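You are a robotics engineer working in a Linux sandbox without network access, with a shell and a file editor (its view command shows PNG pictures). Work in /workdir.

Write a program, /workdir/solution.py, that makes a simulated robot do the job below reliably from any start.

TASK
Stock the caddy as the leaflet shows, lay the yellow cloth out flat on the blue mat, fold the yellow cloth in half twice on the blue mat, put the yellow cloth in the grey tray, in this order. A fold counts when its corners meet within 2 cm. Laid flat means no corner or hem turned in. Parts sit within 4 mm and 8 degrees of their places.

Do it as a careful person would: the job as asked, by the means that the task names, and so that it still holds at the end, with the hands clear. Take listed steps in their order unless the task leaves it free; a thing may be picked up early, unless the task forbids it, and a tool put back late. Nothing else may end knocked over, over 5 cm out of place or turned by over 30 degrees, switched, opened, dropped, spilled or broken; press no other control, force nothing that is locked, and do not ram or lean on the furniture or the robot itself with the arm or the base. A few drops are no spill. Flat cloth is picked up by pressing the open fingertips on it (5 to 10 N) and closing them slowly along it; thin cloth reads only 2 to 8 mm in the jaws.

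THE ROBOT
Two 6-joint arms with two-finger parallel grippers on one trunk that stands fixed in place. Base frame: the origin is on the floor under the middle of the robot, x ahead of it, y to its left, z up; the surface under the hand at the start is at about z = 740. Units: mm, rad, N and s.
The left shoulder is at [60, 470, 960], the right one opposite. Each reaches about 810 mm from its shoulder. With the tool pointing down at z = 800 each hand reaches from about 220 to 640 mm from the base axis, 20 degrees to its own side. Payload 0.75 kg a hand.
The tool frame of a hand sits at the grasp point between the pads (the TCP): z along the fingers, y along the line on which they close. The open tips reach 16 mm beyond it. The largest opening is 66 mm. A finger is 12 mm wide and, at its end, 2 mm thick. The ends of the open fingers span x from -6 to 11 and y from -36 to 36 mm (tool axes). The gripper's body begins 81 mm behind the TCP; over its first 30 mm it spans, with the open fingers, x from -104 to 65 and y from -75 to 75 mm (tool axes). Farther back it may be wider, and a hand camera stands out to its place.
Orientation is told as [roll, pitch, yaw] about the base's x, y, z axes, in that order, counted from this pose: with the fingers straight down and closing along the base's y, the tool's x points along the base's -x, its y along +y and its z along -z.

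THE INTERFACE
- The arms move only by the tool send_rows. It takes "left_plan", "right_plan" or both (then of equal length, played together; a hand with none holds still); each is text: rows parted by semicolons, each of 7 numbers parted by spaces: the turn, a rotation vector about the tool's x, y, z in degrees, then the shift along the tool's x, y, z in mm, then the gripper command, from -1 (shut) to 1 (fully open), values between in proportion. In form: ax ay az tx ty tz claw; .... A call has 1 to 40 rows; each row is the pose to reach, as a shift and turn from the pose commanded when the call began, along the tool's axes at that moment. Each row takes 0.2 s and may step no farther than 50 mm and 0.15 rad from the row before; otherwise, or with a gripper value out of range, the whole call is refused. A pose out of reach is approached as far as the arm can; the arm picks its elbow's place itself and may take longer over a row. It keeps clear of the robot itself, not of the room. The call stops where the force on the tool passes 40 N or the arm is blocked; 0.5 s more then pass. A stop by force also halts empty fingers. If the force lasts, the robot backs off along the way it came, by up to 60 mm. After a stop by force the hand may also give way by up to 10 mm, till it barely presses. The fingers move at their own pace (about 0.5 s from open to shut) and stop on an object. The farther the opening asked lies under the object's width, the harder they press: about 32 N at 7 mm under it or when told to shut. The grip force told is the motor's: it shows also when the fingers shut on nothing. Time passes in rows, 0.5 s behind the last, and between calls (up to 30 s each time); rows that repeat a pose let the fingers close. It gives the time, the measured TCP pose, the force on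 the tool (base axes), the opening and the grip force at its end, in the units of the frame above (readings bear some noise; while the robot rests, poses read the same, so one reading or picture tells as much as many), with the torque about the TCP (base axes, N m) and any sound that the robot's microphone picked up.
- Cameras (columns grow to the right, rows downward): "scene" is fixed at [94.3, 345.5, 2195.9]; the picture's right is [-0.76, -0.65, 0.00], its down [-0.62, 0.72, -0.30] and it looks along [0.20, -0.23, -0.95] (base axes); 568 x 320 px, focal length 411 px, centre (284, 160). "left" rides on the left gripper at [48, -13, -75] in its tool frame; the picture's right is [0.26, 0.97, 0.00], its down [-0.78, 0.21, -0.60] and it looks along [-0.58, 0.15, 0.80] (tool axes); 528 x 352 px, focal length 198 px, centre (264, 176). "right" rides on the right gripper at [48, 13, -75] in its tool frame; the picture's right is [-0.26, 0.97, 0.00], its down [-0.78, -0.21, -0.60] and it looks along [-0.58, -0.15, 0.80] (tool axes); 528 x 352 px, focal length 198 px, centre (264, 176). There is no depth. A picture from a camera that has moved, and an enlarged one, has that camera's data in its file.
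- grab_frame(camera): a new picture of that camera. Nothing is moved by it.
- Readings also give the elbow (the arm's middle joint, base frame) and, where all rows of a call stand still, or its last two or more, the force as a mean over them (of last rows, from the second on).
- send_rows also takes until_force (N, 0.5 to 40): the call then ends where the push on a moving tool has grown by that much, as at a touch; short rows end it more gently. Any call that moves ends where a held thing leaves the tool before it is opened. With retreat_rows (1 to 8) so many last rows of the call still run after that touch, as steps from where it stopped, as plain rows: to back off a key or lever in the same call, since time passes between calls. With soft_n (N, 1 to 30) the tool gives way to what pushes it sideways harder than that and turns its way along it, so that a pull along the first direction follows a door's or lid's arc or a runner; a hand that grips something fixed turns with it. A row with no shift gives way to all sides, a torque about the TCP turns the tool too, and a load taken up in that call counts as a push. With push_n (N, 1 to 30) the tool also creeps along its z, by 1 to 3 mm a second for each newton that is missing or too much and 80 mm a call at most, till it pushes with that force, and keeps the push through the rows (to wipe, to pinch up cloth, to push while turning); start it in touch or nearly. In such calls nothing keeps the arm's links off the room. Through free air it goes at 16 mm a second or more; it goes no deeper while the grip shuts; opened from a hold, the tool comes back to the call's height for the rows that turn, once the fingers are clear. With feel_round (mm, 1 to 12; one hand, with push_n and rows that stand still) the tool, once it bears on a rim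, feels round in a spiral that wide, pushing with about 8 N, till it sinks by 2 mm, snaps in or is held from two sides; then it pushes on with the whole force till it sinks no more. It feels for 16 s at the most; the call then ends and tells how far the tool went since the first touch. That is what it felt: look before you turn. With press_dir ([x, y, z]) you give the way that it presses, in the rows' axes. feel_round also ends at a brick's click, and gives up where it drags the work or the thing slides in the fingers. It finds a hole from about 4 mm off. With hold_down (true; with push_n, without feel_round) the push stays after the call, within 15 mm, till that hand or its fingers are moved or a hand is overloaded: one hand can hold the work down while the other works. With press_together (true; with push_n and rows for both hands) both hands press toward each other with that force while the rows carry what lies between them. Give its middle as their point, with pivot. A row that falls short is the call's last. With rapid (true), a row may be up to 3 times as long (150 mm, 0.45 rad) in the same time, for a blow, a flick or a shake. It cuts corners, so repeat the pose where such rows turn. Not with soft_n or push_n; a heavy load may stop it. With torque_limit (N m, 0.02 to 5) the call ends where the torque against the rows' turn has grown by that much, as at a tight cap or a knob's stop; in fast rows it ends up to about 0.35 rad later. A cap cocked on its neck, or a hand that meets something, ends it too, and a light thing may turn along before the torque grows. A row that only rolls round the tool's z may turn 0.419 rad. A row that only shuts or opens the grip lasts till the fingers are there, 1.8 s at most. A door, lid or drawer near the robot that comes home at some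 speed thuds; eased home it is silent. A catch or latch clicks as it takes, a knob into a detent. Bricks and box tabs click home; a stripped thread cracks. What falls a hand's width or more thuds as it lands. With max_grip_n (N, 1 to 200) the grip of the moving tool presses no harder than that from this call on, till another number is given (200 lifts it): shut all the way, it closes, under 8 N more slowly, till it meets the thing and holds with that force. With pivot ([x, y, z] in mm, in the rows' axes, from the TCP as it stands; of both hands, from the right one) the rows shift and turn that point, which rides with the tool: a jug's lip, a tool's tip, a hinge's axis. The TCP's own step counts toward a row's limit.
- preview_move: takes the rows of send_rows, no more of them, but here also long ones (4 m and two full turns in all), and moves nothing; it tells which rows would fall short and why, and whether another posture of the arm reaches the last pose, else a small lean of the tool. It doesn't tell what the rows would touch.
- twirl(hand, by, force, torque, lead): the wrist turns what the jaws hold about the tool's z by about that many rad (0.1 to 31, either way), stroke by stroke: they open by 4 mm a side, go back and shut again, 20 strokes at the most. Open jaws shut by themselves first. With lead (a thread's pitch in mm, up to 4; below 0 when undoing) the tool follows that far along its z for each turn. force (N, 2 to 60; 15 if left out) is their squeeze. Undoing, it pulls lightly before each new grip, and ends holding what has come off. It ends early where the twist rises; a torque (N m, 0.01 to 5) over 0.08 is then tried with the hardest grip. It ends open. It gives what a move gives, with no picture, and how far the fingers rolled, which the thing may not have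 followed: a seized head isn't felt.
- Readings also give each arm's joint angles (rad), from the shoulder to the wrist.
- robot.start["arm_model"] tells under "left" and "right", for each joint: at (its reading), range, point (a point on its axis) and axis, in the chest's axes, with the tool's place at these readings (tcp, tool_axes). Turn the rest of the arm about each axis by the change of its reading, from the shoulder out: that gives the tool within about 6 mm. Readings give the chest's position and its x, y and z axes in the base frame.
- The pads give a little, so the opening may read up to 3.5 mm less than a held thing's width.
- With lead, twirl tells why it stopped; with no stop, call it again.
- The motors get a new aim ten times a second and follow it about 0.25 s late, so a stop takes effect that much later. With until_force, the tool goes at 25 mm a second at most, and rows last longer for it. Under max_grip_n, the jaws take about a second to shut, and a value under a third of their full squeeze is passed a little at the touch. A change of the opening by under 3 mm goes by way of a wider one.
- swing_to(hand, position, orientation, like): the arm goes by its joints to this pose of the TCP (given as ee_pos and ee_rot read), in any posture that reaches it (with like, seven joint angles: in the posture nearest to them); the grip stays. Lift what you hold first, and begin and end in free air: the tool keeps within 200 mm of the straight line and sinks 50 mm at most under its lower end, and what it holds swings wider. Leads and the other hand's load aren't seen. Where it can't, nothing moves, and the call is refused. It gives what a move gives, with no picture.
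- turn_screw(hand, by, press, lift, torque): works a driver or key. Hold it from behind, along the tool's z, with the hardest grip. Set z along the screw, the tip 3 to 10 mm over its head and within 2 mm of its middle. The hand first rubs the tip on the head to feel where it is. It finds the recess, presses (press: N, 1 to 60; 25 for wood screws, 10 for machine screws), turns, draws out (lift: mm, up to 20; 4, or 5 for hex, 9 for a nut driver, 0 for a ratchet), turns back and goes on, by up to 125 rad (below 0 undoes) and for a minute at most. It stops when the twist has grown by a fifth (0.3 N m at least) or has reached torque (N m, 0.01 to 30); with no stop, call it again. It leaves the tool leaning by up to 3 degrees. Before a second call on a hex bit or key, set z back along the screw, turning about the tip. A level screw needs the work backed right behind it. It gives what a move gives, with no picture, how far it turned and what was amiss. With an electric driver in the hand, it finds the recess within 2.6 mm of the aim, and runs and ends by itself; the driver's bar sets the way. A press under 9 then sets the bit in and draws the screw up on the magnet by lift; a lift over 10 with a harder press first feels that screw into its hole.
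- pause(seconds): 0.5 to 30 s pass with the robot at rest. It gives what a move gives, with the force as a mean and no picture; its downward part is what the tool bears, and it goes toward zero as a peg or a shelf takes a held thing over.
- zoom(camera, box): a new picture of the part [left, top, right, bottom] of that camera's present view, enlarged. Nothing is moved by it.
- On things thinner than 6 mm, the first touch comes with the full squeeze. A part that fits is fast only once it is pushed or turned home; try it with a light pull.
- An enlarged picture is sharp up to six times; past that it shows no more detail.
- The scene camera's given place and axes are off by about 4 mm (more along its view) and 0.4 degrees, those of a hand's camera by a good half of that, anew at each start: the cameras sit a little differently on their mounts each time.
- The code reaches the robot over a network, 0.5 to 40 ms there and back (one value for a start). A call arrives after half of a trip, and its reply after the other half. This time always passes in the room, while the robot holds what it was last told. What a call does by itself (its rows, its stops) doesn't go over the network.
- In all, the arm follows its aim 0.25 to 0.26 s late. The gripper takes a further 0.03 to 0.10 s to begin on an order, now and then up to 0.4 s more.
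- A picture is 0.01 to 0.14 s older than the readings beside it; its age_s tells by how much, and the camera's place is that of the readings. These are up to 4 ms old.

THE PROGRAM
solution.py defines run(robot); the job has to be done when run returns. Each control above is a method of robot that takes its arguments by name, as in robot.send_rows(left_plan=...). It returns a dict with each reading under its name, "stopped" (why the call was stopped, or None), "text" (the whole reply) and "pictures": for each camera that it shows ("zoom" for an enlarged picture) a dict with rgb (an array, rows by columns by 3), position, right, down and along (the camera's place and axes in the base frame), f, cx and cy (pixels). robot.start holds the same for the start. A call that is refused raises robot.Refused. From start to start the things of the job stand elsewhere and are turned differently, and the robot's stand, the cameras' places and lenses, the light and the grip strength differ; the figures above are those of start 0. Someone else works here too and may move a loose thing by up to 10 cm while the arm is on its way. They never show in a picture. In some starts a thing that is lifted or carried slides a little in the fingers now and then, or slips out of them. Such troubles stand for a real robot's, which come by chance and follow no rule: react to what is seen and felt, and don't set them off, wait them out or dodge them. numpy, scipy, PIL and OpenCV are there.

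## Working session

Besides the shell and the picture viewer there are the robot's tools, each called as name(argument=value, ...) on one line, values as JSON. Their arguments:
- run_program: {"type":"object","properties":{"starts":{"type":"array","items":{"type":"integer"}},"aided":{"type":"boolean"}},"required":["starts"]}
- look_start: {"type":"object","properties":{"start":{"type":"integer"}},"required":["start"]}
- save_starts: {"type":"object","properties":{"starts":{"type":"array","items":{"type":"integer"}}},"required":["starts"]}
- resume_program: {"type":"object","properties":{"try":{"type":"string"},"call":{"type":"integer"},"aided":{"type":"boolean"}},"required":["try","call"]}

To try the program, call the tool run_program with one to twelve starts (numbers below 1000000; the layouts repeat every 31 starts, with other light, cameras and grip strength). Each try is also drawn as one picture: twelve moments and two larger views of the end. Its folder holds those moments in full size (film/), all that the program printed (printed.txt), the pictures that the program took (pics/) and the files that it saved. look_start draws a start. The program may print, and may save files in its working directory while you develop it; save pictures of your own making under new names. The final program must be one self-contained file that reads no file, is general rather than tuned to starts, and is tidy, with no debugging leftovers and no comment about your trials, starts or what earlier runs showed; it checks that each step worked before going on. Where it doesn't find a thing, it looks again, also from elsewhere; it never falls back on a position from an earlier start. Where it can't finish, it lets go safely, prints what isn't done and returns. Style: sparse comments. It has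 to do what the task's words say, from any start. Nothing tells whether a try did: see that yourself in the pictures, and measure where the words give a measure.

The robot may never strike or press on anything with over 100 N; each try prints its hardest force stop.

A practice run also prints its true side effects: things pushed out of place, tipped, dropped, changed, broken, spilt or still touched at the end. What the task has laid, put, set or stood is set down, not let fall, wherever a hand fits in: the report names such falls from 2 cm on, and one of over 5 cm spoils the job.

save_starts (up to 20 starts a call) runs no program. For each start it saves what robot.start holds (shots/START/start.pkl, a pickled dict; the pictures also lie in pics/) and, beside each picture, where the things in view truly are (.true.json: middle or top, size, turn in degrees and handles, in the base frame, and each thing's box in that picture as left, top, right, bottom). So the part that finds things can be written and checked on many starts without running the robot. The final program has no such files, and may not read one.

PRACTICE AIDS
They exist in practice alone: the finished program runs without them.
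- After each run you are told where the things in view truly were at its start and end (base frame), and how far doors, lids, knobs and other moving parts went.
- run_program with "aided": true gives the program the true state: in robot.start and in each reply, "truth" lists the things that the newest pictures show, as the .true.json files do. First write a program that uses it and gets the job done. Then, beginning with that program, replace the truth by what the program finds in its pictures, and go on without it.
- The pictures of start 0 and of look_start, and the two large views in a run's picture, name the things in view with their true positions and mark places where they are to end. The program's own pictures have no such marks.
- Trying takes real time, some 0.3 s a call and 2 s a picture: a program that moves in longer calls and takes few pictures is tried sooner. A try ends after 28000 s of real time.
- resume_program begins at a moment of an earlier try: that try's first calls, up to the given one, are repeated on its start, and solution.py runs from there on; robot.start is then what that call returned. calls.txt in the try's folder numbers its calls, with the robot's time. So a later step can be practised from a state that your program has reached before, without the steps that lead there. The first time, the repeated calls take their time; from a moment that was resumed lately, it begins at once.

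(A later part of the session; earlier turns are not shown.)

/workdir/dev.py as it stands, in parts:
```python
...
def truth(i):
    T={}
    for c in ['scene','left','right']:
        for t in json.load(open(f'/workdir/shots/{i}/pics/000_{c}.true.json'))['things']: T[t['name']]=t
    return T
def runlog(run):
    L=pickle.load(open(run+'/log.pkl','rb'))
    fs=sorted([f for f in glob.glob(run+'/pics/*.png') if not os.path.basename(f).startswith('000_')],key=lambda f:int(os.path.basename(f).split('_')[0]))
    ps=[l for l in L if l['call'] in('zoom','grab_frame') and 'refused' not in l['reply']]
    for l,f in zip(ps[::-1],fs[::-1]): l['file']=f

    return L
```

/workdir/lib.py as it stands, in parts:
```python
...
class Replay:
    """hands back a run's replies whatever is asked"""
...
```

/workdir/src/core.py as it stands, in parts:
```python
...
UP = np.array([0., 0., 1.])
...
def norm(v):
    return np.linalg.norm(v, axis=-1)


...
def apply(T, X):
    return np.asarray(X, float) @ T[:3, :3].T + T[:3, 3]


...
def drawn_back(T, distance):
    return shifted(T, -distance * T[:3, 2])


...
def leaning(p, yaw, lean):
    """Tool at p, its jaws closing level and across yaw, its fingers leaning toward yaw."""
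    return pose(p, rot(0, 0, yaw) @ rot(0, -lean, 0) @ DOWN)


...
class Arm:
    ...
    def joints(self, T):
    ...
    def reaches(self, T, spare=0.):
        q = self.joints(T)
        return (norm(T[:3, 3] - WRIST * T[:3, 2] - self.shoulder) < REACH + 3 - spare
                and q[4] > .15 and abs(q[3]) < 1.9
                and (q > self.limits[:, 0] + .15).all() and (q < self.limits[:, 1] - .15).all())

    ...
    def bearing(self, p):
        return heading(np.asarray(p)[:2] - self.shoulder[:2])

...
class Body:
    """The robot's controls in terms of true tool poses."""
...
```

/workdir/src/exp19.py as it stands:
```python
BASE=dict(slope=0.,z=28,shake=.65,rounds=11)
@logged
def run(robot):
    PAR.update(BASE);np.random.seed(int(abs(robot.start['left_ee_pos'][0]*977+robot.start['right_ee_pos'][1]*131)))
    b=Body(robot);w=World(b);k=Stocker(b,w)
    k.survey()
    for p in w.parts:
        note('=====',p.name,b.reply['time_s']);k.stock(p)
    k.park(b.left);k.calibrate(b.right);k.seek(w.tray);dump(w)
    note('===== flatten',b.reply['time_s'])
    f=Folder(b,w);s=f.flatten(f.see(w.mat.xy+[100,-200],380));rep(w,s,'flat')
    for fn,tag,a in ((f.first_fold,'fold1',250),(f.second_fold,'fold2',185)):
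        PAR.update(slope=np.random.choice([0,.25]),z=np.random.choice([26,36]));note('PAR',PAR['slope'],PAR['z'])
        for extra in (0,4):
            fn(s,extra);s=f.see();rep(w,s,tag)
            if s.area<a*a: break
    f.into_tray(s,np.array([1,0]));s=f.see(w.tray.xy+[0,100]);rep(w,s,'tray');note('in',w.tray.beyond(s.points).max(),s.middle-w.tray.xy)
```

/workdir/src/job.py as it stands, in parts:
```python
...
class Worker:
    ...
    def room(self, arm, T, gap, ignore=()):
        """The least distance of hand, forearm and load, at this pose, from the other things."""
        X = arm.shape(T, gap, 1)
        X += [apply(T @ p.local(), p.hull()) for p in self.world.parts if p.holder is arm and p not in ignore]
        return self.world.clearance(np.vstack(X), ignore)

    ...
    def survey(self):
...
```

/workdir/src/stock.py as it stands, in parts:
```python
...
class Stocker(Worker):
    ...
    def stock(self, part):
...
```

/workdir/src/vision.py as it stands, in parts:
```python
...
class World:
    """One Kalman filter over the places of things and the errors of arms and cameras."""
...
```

View /workdir/v/a.png

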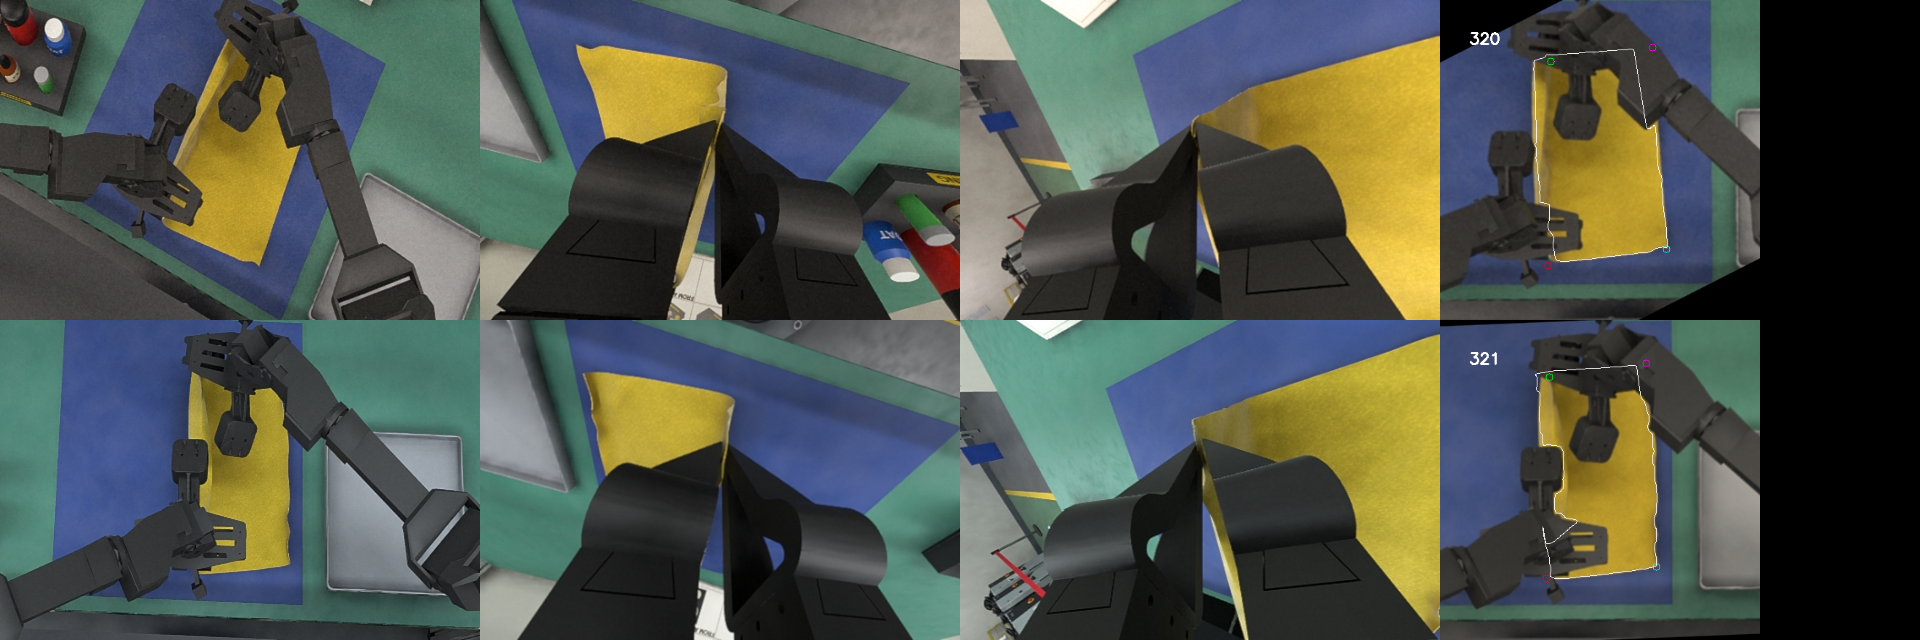

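```bash
cd /workdir && for s in 65 68 70; do grep -A60 '===== fold1 ' runs/076_start$s/notes.txt | grep -e corners -e ' end ' -e ' mid ' -e '] cloth' | head -6 | cut -c1-200; done; cat lib.py | head -40; cat dry.py | head -40; cat t.py
```

```text
[340] steer room [40, 46] apart 35.85 short [0, 0] end [[0, 0, 0], [0, 0, 0]]
[341] steer room [60, 60] apart 31.51 short [0, 0] end [[0, -4, 0], [0, 0, 0]]
[342] steer room [60, 60] apart 35.50 short [0, 0] end [[0, 0, 0], [0, 4, -3]]
[343] mid tips [[484, 49, 847], [483, -53, 841]] C [[482, -78, 866], [337, -93, 755], [330, -89, 749], [470, -45, 840]]
[346] corners [315.07  38.07] [330.74 -86.79] guess [[345.  67.] [345. -80.]]
[346] steer room [60, 60] apart 32.29 short [0, 0] end [[7, 0, 13], [0, 2, 21]]
[363] steer room [23, 40] apart 33.76 short [0, 0] end [[0, 0, 0], [0, 0, 0]]
[364] steer room [60, 60] apart 38.43 short [0, 0] end [[0, 0, 0], [0, 0, -6]]
[365] steer room [60, 60] apart 45.62 short [0, 0] end [[0, 0, 0], [0, 4, 0]]
[366] mid tips [[487, 29, 871], [488, -45, 859]] C [[489, -44, 857], [495, -68, 885], [370, -94, 743], [363, -102, 760]]
[369] corners [350.45  31.51] [359.1  -94.66] guess [[344.  55.] [344. -74.]]
[369] steer room [60, 60] apart 36.43 short [0, 0] end [[3, 0, 0], [0, -5, 8]]
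[341] steer room [39, 47] apart 34.02 short [0, 0] end [[0, 0, 0], [0, 0, 0]]
[342] steer room [60, 60] apart 31.01 short [0, 0] end [[0, -4, 0], [0, 1, 0]]
[343] steer room [60, 60] apart 37.31 short [0, 0] end [[0, 0, 0], [0, 4, 0]]
[344] mid tips [[489, 52, 845], [487, -49, 845]] C [[492, -68, 865], [345, -80, 747], [331, -72, 743], [487, -47, 843]]
[347] corners [335.05  58.07] [333.82 -71.42] guess [[347.  69.] [347. -78.]]
[347] steer room [60, 60] apart 37.08 short [0, 0] end [[7, 0, 13], [-9, 0, 15]]
from dev import *
for _f in ('core','vision','job','stock','cloth','fold','logger'):
    if os.path.exists(f'/workdir/src/{_f}.py'): exec(compile(open(f'/workdir/src/{_f}.py').read(),f'/workdir/src/{_f}.py','exec'))
np.set_printoptions(precision=2,suppress=True,linewidth=200)
class Fake:
    Refused=Exception
    def __init__(s,start): s.start=start
PAL={0:(255,0,255),BENCH:(60,120,90),MAT:(60,70,150),DARK:(40,40,40),PALE:(220,220,220),RED:(255,0,0),BLUE:(0,160,255),YELLOW:(255,230,0),BROWN:(150,80,20),GREEN:(0,255,0),OTHER:(255,150,150)}
def paint(c):
    o=np.zeros(c.shape+(3,),np.uint8)
    for k,v in PAL.items(): o[c==k]=v
    return o
def u8(v): return np.clip(v.rgb,0,255).astype(np.uint8)
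class Replay:
    """hands back a run's replies whatever is asked"""
    class Refused(Exception): pass
    def __init__(s,run):
        s.L=runlog(run);s.k=0
        if os.path.exists(run+'/start.pkl'):
            s.start=pickle.load(open(run+'/start.pkl','rb'))
            s.start['pictures']={c:load(f'{run}/pics/000_{c}') for c in('scene','left','right')}
        else: s.start=pickle.load(open(f"/workdir/shots/{run.split('start')[-1]}/start.pkl",'rb'))
    def __getattr__(s,n):
        def f(**k):
            if s.k>=len(s.L): raise StopIteration
            l=s.L[s.k];s.k+=1
            assert (l['call'] in('zoom','grab_frame'))==(n in('zoom','grab_frame')),(s.k,l['call'],n)
            a=dict(l['reply'])
            if 'refused' in a: raise s.Refused(a['refused'])
            if 'file' in l: p=load(l['file']);a['pictures']={'zoom':p,l['args']['camera']:p}
            return a
        return f
def overlay(v,w):
    im=u8(v).copy()
    if hasattr(w,'debug'):
        for (x,y),g in zip(*w.debug): cv2.circle(im,(int(x*16),int(y*16)),14,(0,255,0) if g else (255,0,255),-1,cv2.LINE_AA,4)
    return im
# dry run: a kinematic robot that shows stored pictures
from hv import *
class Dry:
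    Refused=Exception
    def __init__(s,b): s.b=b;s.start=b.robot.start;s.t=0
    def send_rows(s,**k):
        r=dict(stopped=None,text='',time_s=s.t)
        for h,a in s.b.arms.items():
            T,g=a.read,a.gap
            if h+'_plan' in k:
                v=np.array(k[h+'_plan'].split(';')[-1].split(),float);q=a.joints(a.aim@pose(v[3:6],rot(np.radians(v[:3]))));T=a.forward(q-a.lead(q,a.way));g=max(2,(v[6]+1)*33)
            r.update({h+'_ee_pos':T[:3,3],h+'_ee_rot':Rotation.from_matrix(T[:3,:3]@DOWN).as_euler('xyz'),h+'_finger_gap':g,h+'_contact_force':[0,0,0]})
        return r
    def grab_frame(s,camera,box=None):
        if camera=='scene': p=s.pic
        else:
            a=s.b.arms[camera];C=a.read@a.mount;p=dict(s.start['pictures'][camera],position=C[:3,3],right=C[:3,0],down=C[:3,1],along=C[:3,2]);p['rgb']=0*p['rgb']
        return dict(pictures={camera:p,'zoom':p})
    zoom=grab_frame
import lib
def dry(run,call,base=None):
    b,w=world_of(base or run);L=runlog('runs/'+run);b.take([l['reply'] for l in L[:call] if 'left_ee_pos' in l['reply']][-1])
    for a in b.arms.values(): a.aim=a.read;a.goal=a.tool
    b.robot=Dry(b);b.robot.pic=load(L[call-1]['file']);lib.show=lambda *a:0;lib.state=lambda *a:0
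    return b,w
if __name__=='__main__':
    for run,call in (('031_start10',241),('031_start13',212),('031_start5',261),('031_start12',254)):
        b,w=dry(run,call);f=Folder(b,w);NOTES.clear()
        def stop(a): Folder.put_down(f,a);raise StopIteration
        f.put_down=stop
        try: f.flatten()
        except StopIteration: pass
        print('\n'.join(n for n in NOTES if 'press' not in n and 'shut' not in n and 'room [60, 60]' not in n and 'unmoved' not in n))
from dry import *
exec(open('src/exp19.py').read());PAR.update(BASE);Folder.unmoved=lambda *a:True
for run,call,fn,a in (('042_start45',5,'first_fold',[0]),('042_start45',26,'second_fold',[0]),('074_start45',52,'into_tray',[np.array([1,0])]),*[('032_start%d'%s,c,'flatten',[]) for s,c in ((36,210),(36,260),(44,292),(41,310),(43,336),(46,263))]):
    b,w=dry(run,call,'032_start45' if '45' in run else None);f=Folder(b,w);NOTES.clear();PAR.update(rounds=1,slope=.25)
    s=f.see()
    try: getattr(f,fn)(s,*a)
    except Failed: pass
    print('---',run,fn,*[n for n in NOTES if any(k in n for k in('steer','plan','site','moves','flaw'))],sep='\n')
```

```bash
cd /workdir && for s in 65 68 70; do grep -A60 '===== fold1 ' runs/076_start$s/notes.txt | grep -v steer | grep -e corners -e '] end ' -e '] mid ' -e '] cloth' | sed -n 3,6p | cut -c1-170; done; grep -n -B1 -A3 "STOPPED" runs/076_start68/notes.txt | cut -c1-260 | head -30; python3 - <<'P'
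from dev import *
L=runlog('runs/076_start68')
for i in range(330,338):
    t=L[i]['reply'].get('text','')
    if 'reach' in t: print(i,t[:400])
P
```

```text
[347] mid tips [[403, 56, 833], [424, -42, 830]] C [[429, -68, 853], [337, -93, 755], [330, -89, 749], [411, -35, 835]]
[350] corners [315.4  39.1] [331.33 -87.17] guess [[315.  38.] [331. -87.]]
[351] end tips [[345, 43, 779], [367, -55, 778]] C [[372, -81, 801], [337, -94, 754], [330, -89, 749], [355, -49, 783]]
[355] cloth [[323 -84 754] [337 -93 754] [330 -88 750] [326 -58 745]] 0.27 771.00 area 144.93 [27 16  9 30]
[370] mid tips [[443, 20, 841], [455, -58, 838]] C [[455, -57, 837], [465, -78, 866], [370, -94, 743], [363, -102, 760]]
[373] corners [350.88  32.08] [ 358.11 -101.39] guess [[350.  32.] [359. -95.]]
[374] end tips [[384, 13, 774], [391, -72, 769]] C [[391, -72, 768], [403, -92, 797], [369, -94, 743], [362, -102, 760]]
[378] cloth [[ 367  -83  745] [ 382 -100  772] [ 369  -94  742] [ 360 -104  757]] 0.27 772.00 area 145.13 [25 35 33 20]
[348] mid tips [[428, 53, 832], [428, -47, 830]] C [[436, -67, 848], [345, -80, 747], [331, -72, 743], [428, -45, 829]]
[351] corners [334.94  58.54] [333.77 -70.97] guess [[335.  58.] [334. -71.]]
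[352] end tips [[370, 56, 778], [370, -46, 778]] C [[379, -66, 796], [345, -81, 745], [331, -72, 743], [369, -44, 777]]
[356] cloth [[332 -59 759] [344 -81 745] [331 -73 743] [329 -44 743]] 0.27 762.00 area 145.47 [22 28 15 29]
342-[331] unmoved 1.3693
343:[336] STOPPED None
344-[337] nipped [4.1, 8.2] [[-0.0, 0.0, 3.0], [-1.0, -0.0, 1.0]] [0.043, -0.04]
345-[338] up tips [[253, 108, 753], [255, -155, 754]] C [[512, 119, 749], [252, 106, 770], [255, -167, 765], [496, -156, 760]]
346-[338] site 77.37 [402.1  -33.47] 1.57
--
363-[356] unmoved 6.685
364:[360] STOPPED stopped in row 2 (left hand): the force on the tool passed its limit at 44 N (the readings are from after the stop); the commanded pose is now the measured one
365-[361] nipped [8.5, 3.4] [[-2.0, 0.0, 3.0], [-4.0, -1.0, 1.0]] [0.04, 0.04]
366-[362] up tips [[268, -3, 794], [268, -74, 773]] C [[268, -74, 773], [278, -95, 801], [512, -105, 763], [493, -86, 743]]
367-[362] gaps [8.2, 3.1]
335 time_s: 537.6
left_ee_pos: [258.0, 103.7, 762.0]
left_ee_rot: [0.023, -0.291, -1.831]
left_contact_force: [-2.3, 1.0, 20.4]
left_wrist_torque: [-0.03, -0.18, 0.04]
left_finger_gap: 16.3
left_gripper_force: 0.1
left_joint angles: [0.979, 0.499, 0.0, 2.009, 0.466, 0.466, -1.251]
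left_elbow: [169.1, 307.9, 1195.1]
right_ee_pos: [262.4, -150.7, 757.3]
right_ee_rot: [-0.07, 0.026, 1.656]
right_contact_
```

```bash
cd /workdir && grep -n -i "solder" runs/076_start64/notes.txt | cut -c1-150 | tail -22; tail -12 runs/076_start64/notes.txt | cut -c1-150; python3 - <<'P'
from dev import *
L=runlog('runs/076_start68');print(L[335]['reply']['text'][-420:])
for i in range(20):
    T=truth(i);print(i,[int(np.linalg.norm(np.array((T[n].get('top') or T[n].get('middle'))[:2])-[60,470])) for n in T if any(k in n for k in('tube','bottle',' can','dispenser'))],end=' | ')
P
```

```text
57:[19] search solder tube [557. -49.] 0.00 0.88 66
58:[19] fit solder tube left 110 / 110 rms 0.34 y 0.39 d [-1.21  0.16 -0.04 -0.01  0.01 -0.  ]
59:[19] fit solder tube scene 105 / 105 rms 0.36 y 0.98 d [ 0.21  0.02  0.01 -0.01 -0.    0.  ]
60:[19] fit solder tube left 64 / 64 rms 0.12 y 0.77 d [ 0.2  -0.31 -0.01 -0.01  0.   -0.  ]
61:[19] fit solder tube left 106 / 109 rms 0.36 y 0.75 d [ 0.11  0.03  0.02 -0.   -0.    0.  ]
62:[19] fit solder tube left 107 / 110 rms 0.33 y 0.76 d [ 0.01  0.12  0.05 -0.   -0.    0.  ]
63:[19] fit solder tube left 107 / 112 rms 0.41 y 0.87 d [ 0.05  0.09  0.02  0.    0.   -0.  ]
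64:[19] fit solder tube scene 105 / 105 rms 0.26 y 0.82 d [ 0.05  0.03 -0.   -0.   -0.    0.  ]
67:[22] GONE solder tube
68:[22] search solder tube [557. -46.] 0.00 0.05 5
93:[49] GONE solder tube
94:[49] search solder tube [557. -46.] 0.00 0.09 6
119:[76] GONE solder tube
120:[76] search solder tube [554. -49.] 0.00 0.05 5
127:[85] GONE solder tube
128:[85] search solder tube [569. -67.] 0.00 0.13 17
177:[139] GONE solder tube
178:[139] search solder tube [557. -43.] 0.00 0.05 5
216:[176] ===== solder tube 199.80
217:[176] best solder tube -inf
233:<run_path>.Failed: the hand cannot get at the solder tube
                                           ~~~~~~~^^^
  File "solution.py", line 1226, in stock
    if (part.holder or self.pick(part)) and self.insert(part) and self.sits(part):
                       ~~~~~~~~~^^^^^^
  File "solution.py", line 1075, in pick
    self.clear_way_to(part, gap, back)
    ~~~~~~~~~~~~~~~~~^^^^^^^^^^^^^^^^^
  File "solution.py", line 1061, in clear_way_to
    raise Failed('the hand cannot get at the %s' % part.name)
<run_path>.Failed: the hand cannot get at the solder tube

[176] real 260.18 cpu 18.95
3, -0.515]
right_elbow: [158.0, -301.8, 1196.1]
right hand out of reach, approached as far as the arm can: row 1 (row 1: the arm would meet the robot's body; short by 5.0 mm and 0.017 rad)
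left joints allow a turn about the tool's z of: [1.571, -4.014]
right joints allow a turn about the tool's z of: [3.316, 0.0]
chest position: [-0.3, 0.0, 959.9]
chest axes: [[1.0, 0.0, 0.0003], [0.0, 1.0, 0.0], [-0.0003, 0.0, 1.0]]Traceback (most recent call last):
  File "<stdin>", line 4, in <module>
TypeError: 'NoneType' object is not subscriptable
```

```bash
cd /workdir && cat hv.py | head -14; python3 - <<'P'
from lib import *
import lib
r=Replay('runs/076_start64');b=Body(r);w=World(b);k=Stocker(b,w)
try:
    k.survey()
    for p in w.parts: k.stock(p)
except Failed as e: print(e)
a=b.left;print(w.leaflet.xy,np.degrees(w.leaflet.yaw),w.caddy.xy,np.degrees(w.caddy.yaw),p.xy)
for z in (60,66):
  P=apply(p.pose,z*UP)
  for spin in (0,.26,-.26,np.pi):
    for lean in np.arange(.6,1.25,.1)*(1 if spin<3 else -1):
        T=leaning(P,a.bearing(P)+spin,lean)
        print('%d %.2f %.1f'%(z,spin,lean),int(a.reaches(T)),int(a.reaches(drawn_back(T,54))),'q4 %.2f'%a.joints(T)[4],[int(k.room(a,drawn_back(T,d),43,[p])) for d in (0,54)],end=' | ')
    print()
for i in range(20):
    T=truth(i);print(i,max(int(np.linalg.norm(np.array([v for kk,v in T[n].items() if kk in('top','middle','centre','center','position')][0][:2])-[60,470])) for n in T if any(k in n for k in('tube','bottle',' can','dispenser'))),end=' | ')
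P
```

```text
from lib import *
import sys
def world_of(run):
    d='/workdir/runs/'+run
    st=pickle.load(open(d+'/start.pkl','rb'));st['pictures']={c:load(f'{d}/pics/000_{c}') for c in('scene','left','right')}
    b=Body(Fake(st));w=World(b)
    w.x[:],w.P,B,w.gains=pickle.load(open(d+'/world.pkl','rb'))
    for t,x in zip(w.things,B): t.base,t.stocked=x if isinstance(x,tuple) else (x,False)
    return b,w
def topview(b,w,l,mid,half,scale=2):
    v=View(w,l['args']['camera'],load(l['file']))
    st=np.arange(-half,half,1/scale);X,Y=np.meshgrid(mid[0]-st,mid[1]-st,indexing='ij')
    im=np.clip(v.read(v.rgb,v.project(np.dstack([X,Y,0*X+MAT_TOP+2]))),0,255).astype(np.uint8).copy()
    for g in range(-600,900,50):
the hand cannot get at the solder tube
[808. -48.] 0.0 [325.92 330.59] 67.78870528085758 [556.35 -47.5 ]
60 0.00 0.6 0 1 q4 0.91 [60, 60] | 60 0.00 0.7 0 1 q4 0.62 [60, 60] | 60 0.00 0.8 0 1 q4 0.41 [60, 60] | 60 0.00 0.9 1 0 q4 0.22 [60, 60] | 60 0.00 1.0 0 0 q4 0.05 [60, 60] | 60 0.00 1.1 0 0 q4 0.12 [60, 60] | 60 0.00 1.2 0 0 q4 0.27 [60, 60] | 
60 0.26 0.6 0 1 q4 0.96 [60, 60] | 60 0.26 0.7 0 1 q4 0.71 [60, 60] | 60 0.26 0.8 0 1 q4 0.52 [60, 60] | 60 0.26 0.9 0 1 q4 0.38 [60, 60] | 60 0.26 1.0 1 1 q4 0.30 [60, 60] | 60 0.26 1.1 0 0 q4 0.31 [60, 60] | 60 0.26 1.2 0 0 q4 0.39 [60, 60] | 
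60 -0.26 0.6 0 1 q4 0.96 [60, 60] | 60 -0.26 0.7 0 1 q4 0.71 [60, 60] | 60 -0.26 0.8 0 1 q4 0.52 [60, 60] | 60 -0.26 0.9 0 1 q4 0.38 [60, 60] | 60 -0.26 1.0 1 1 q4 0.30 [60, 60] | 60 -0.26 1.1 0 0 q4 0.31 [60, 60] | 60 -0.26 1.2 0 0 q4 0.39 [60, 60] | 
60 3.14 -0.6 0 0 q4 0.91 [60, 60] | 60 3.14 -0.7 0 0 q4 0.62 [60, 60] | 60 3.14 -0.8 0 0 q4 0.41 [60, 60] | 60 3.14 -0.9 0 0 q4 0.22 [60, 60] | 60 3.14 -1.0 0 0 q4 0.05 [60, 60] | 60 3.14 -1.1 0 0 q4 0.12 [60, 60] | 60 3.14 -1.2 0 0 q4 0.27 [60, 60] | 
66 0.00 0.6 0 1 q4 0.92 [60, 60] | 66 0.00 0.7 0 1 q4 0.63 [60, 60] | 66 0.00 0.8 0 1 q4 0.42 [60, 60] | 66 0.00 0.9 1 0 q4 0.23 [60, 60] | 66 0.00 1.0 0 0 q4 0.06 [60, 60] | 66 0.00 1.1 0 0 q4 0.11 [60, 60] | 66 0.00 1.2 0 0 q4 0.27 [60, 60] | 
66 0.26 0.6 0 1 q4 0.97 [60, 60] | 66 0.26 0.7 0 1 q4 0.72 [60, 60] | 66 0.26 0.8 0 1 q4 0.53 [60, 60] | 66 0.26 0.9 1 1 q4 0.39 [60, 60] | 66 0.26 1.0 1 1 q4 0.30 [60, 60] | 66 0.26 1.1 1 0 q4 0.31 [60, 60] | 66 0.26 1.2 0 0 q4 0.38 [60, 60] | 
66 -0.26 0.6 0 1 q4 0.97 [60, 60] | 66 -0.26 0.7 0 1 q4 0.72 [60, 60] | 66 -0.26 0.8 0 1 q4 0.53 [60, 60] | 66 -0.26 0.9 1 1 q4 0.39 [60, 60] | 66 -0.26 1.0 1 1 q4 0.30 [60, 60] | 66 -0.26 1.1 1 0 q4 0.31 [60, 60] | 66 -0.26 1.2 0 0 q4 0.38 [60, 60] | 
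66 3.14 -0.6 0 0 q4 0.92 [60, 60] | 66 3.14 -0.7 0 0 q4 0.63 [60, 60] | 66 3.14 -0.8 0 0 q4 0.42 [60, 60] | 66 3.14 -0.9 0 0 q4 0.23 [60, 60] | 66 3.14 -1.0 0 0 q4 0.06 [60, 60] | 66 3.14 -1.1 0 0 q4 0.11 [60, 60] | 66 3.14 -1.2 0 0 q4 0.27 [60, 60] | 
0 575 | 1 707 | 2 715 | 3 596 | 4 635 | 5 667 | 6 679 | 7 637 | 8 558 | 9 662 | 10 632 | 11 686 | 12 696 | 13 575 | 14 667 | 15 595 | 16 653 | 17 664 | 18 717 | 19 613 | 
```

```bash
cd /workdir && grep -l SLIPPED runs/*/notes.txt | wc -l; grep -l "===== solder" runs/*/notes.txt | wc -l; grep -h "PUT DOWN" runs/0{31,32,76}*/notes.txt | head; ls runs/076_start65; grep -h "\] hold " runs/0{11,12,31,32,76}*/notes.txt | python3 -c "
import sys,re,numpy as np
R=[]
for l in sys.stdin:
    m=re.findall(r'\[([^\]]*)\]',l)
    R.append([np.linalg.norm([float(v) for v in x.split()]) for x in m[1:3]])
R=np.array(R);print(len(R),np.sort(R[:,0])[-12:].round(1),np.sort(R[:,1])[-12:].round(1))"; grep -il "slip\|slid" runs/0{11,12,31,32,76}*/*.txt | head
```

```text
0
29
[315] PUT DOWN [('left', 0.0), ('right', 2.5)]
calls.txt
film
film.png
log.pkl
notes.txt
pics
printed.txt
solution.py
start.pkl
top_197.png
top_212.png
top_229.png
top_251.png
top_271.png
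top_288.png
top_306.png
top_320.png
top_324.png
top_330.png
top_346.png
top_350.png
top_355.png
top_368.png
world.pkl
670 [4.7 4.8 4.8 4.9 4.9 4.9 5.  5.1 6.4 7.7 7.8 8.8] [1.5 1.5 1.5 1.6 1.6 1.7 1.8 2.1 2.5 2.5 3.2 7.1]
```

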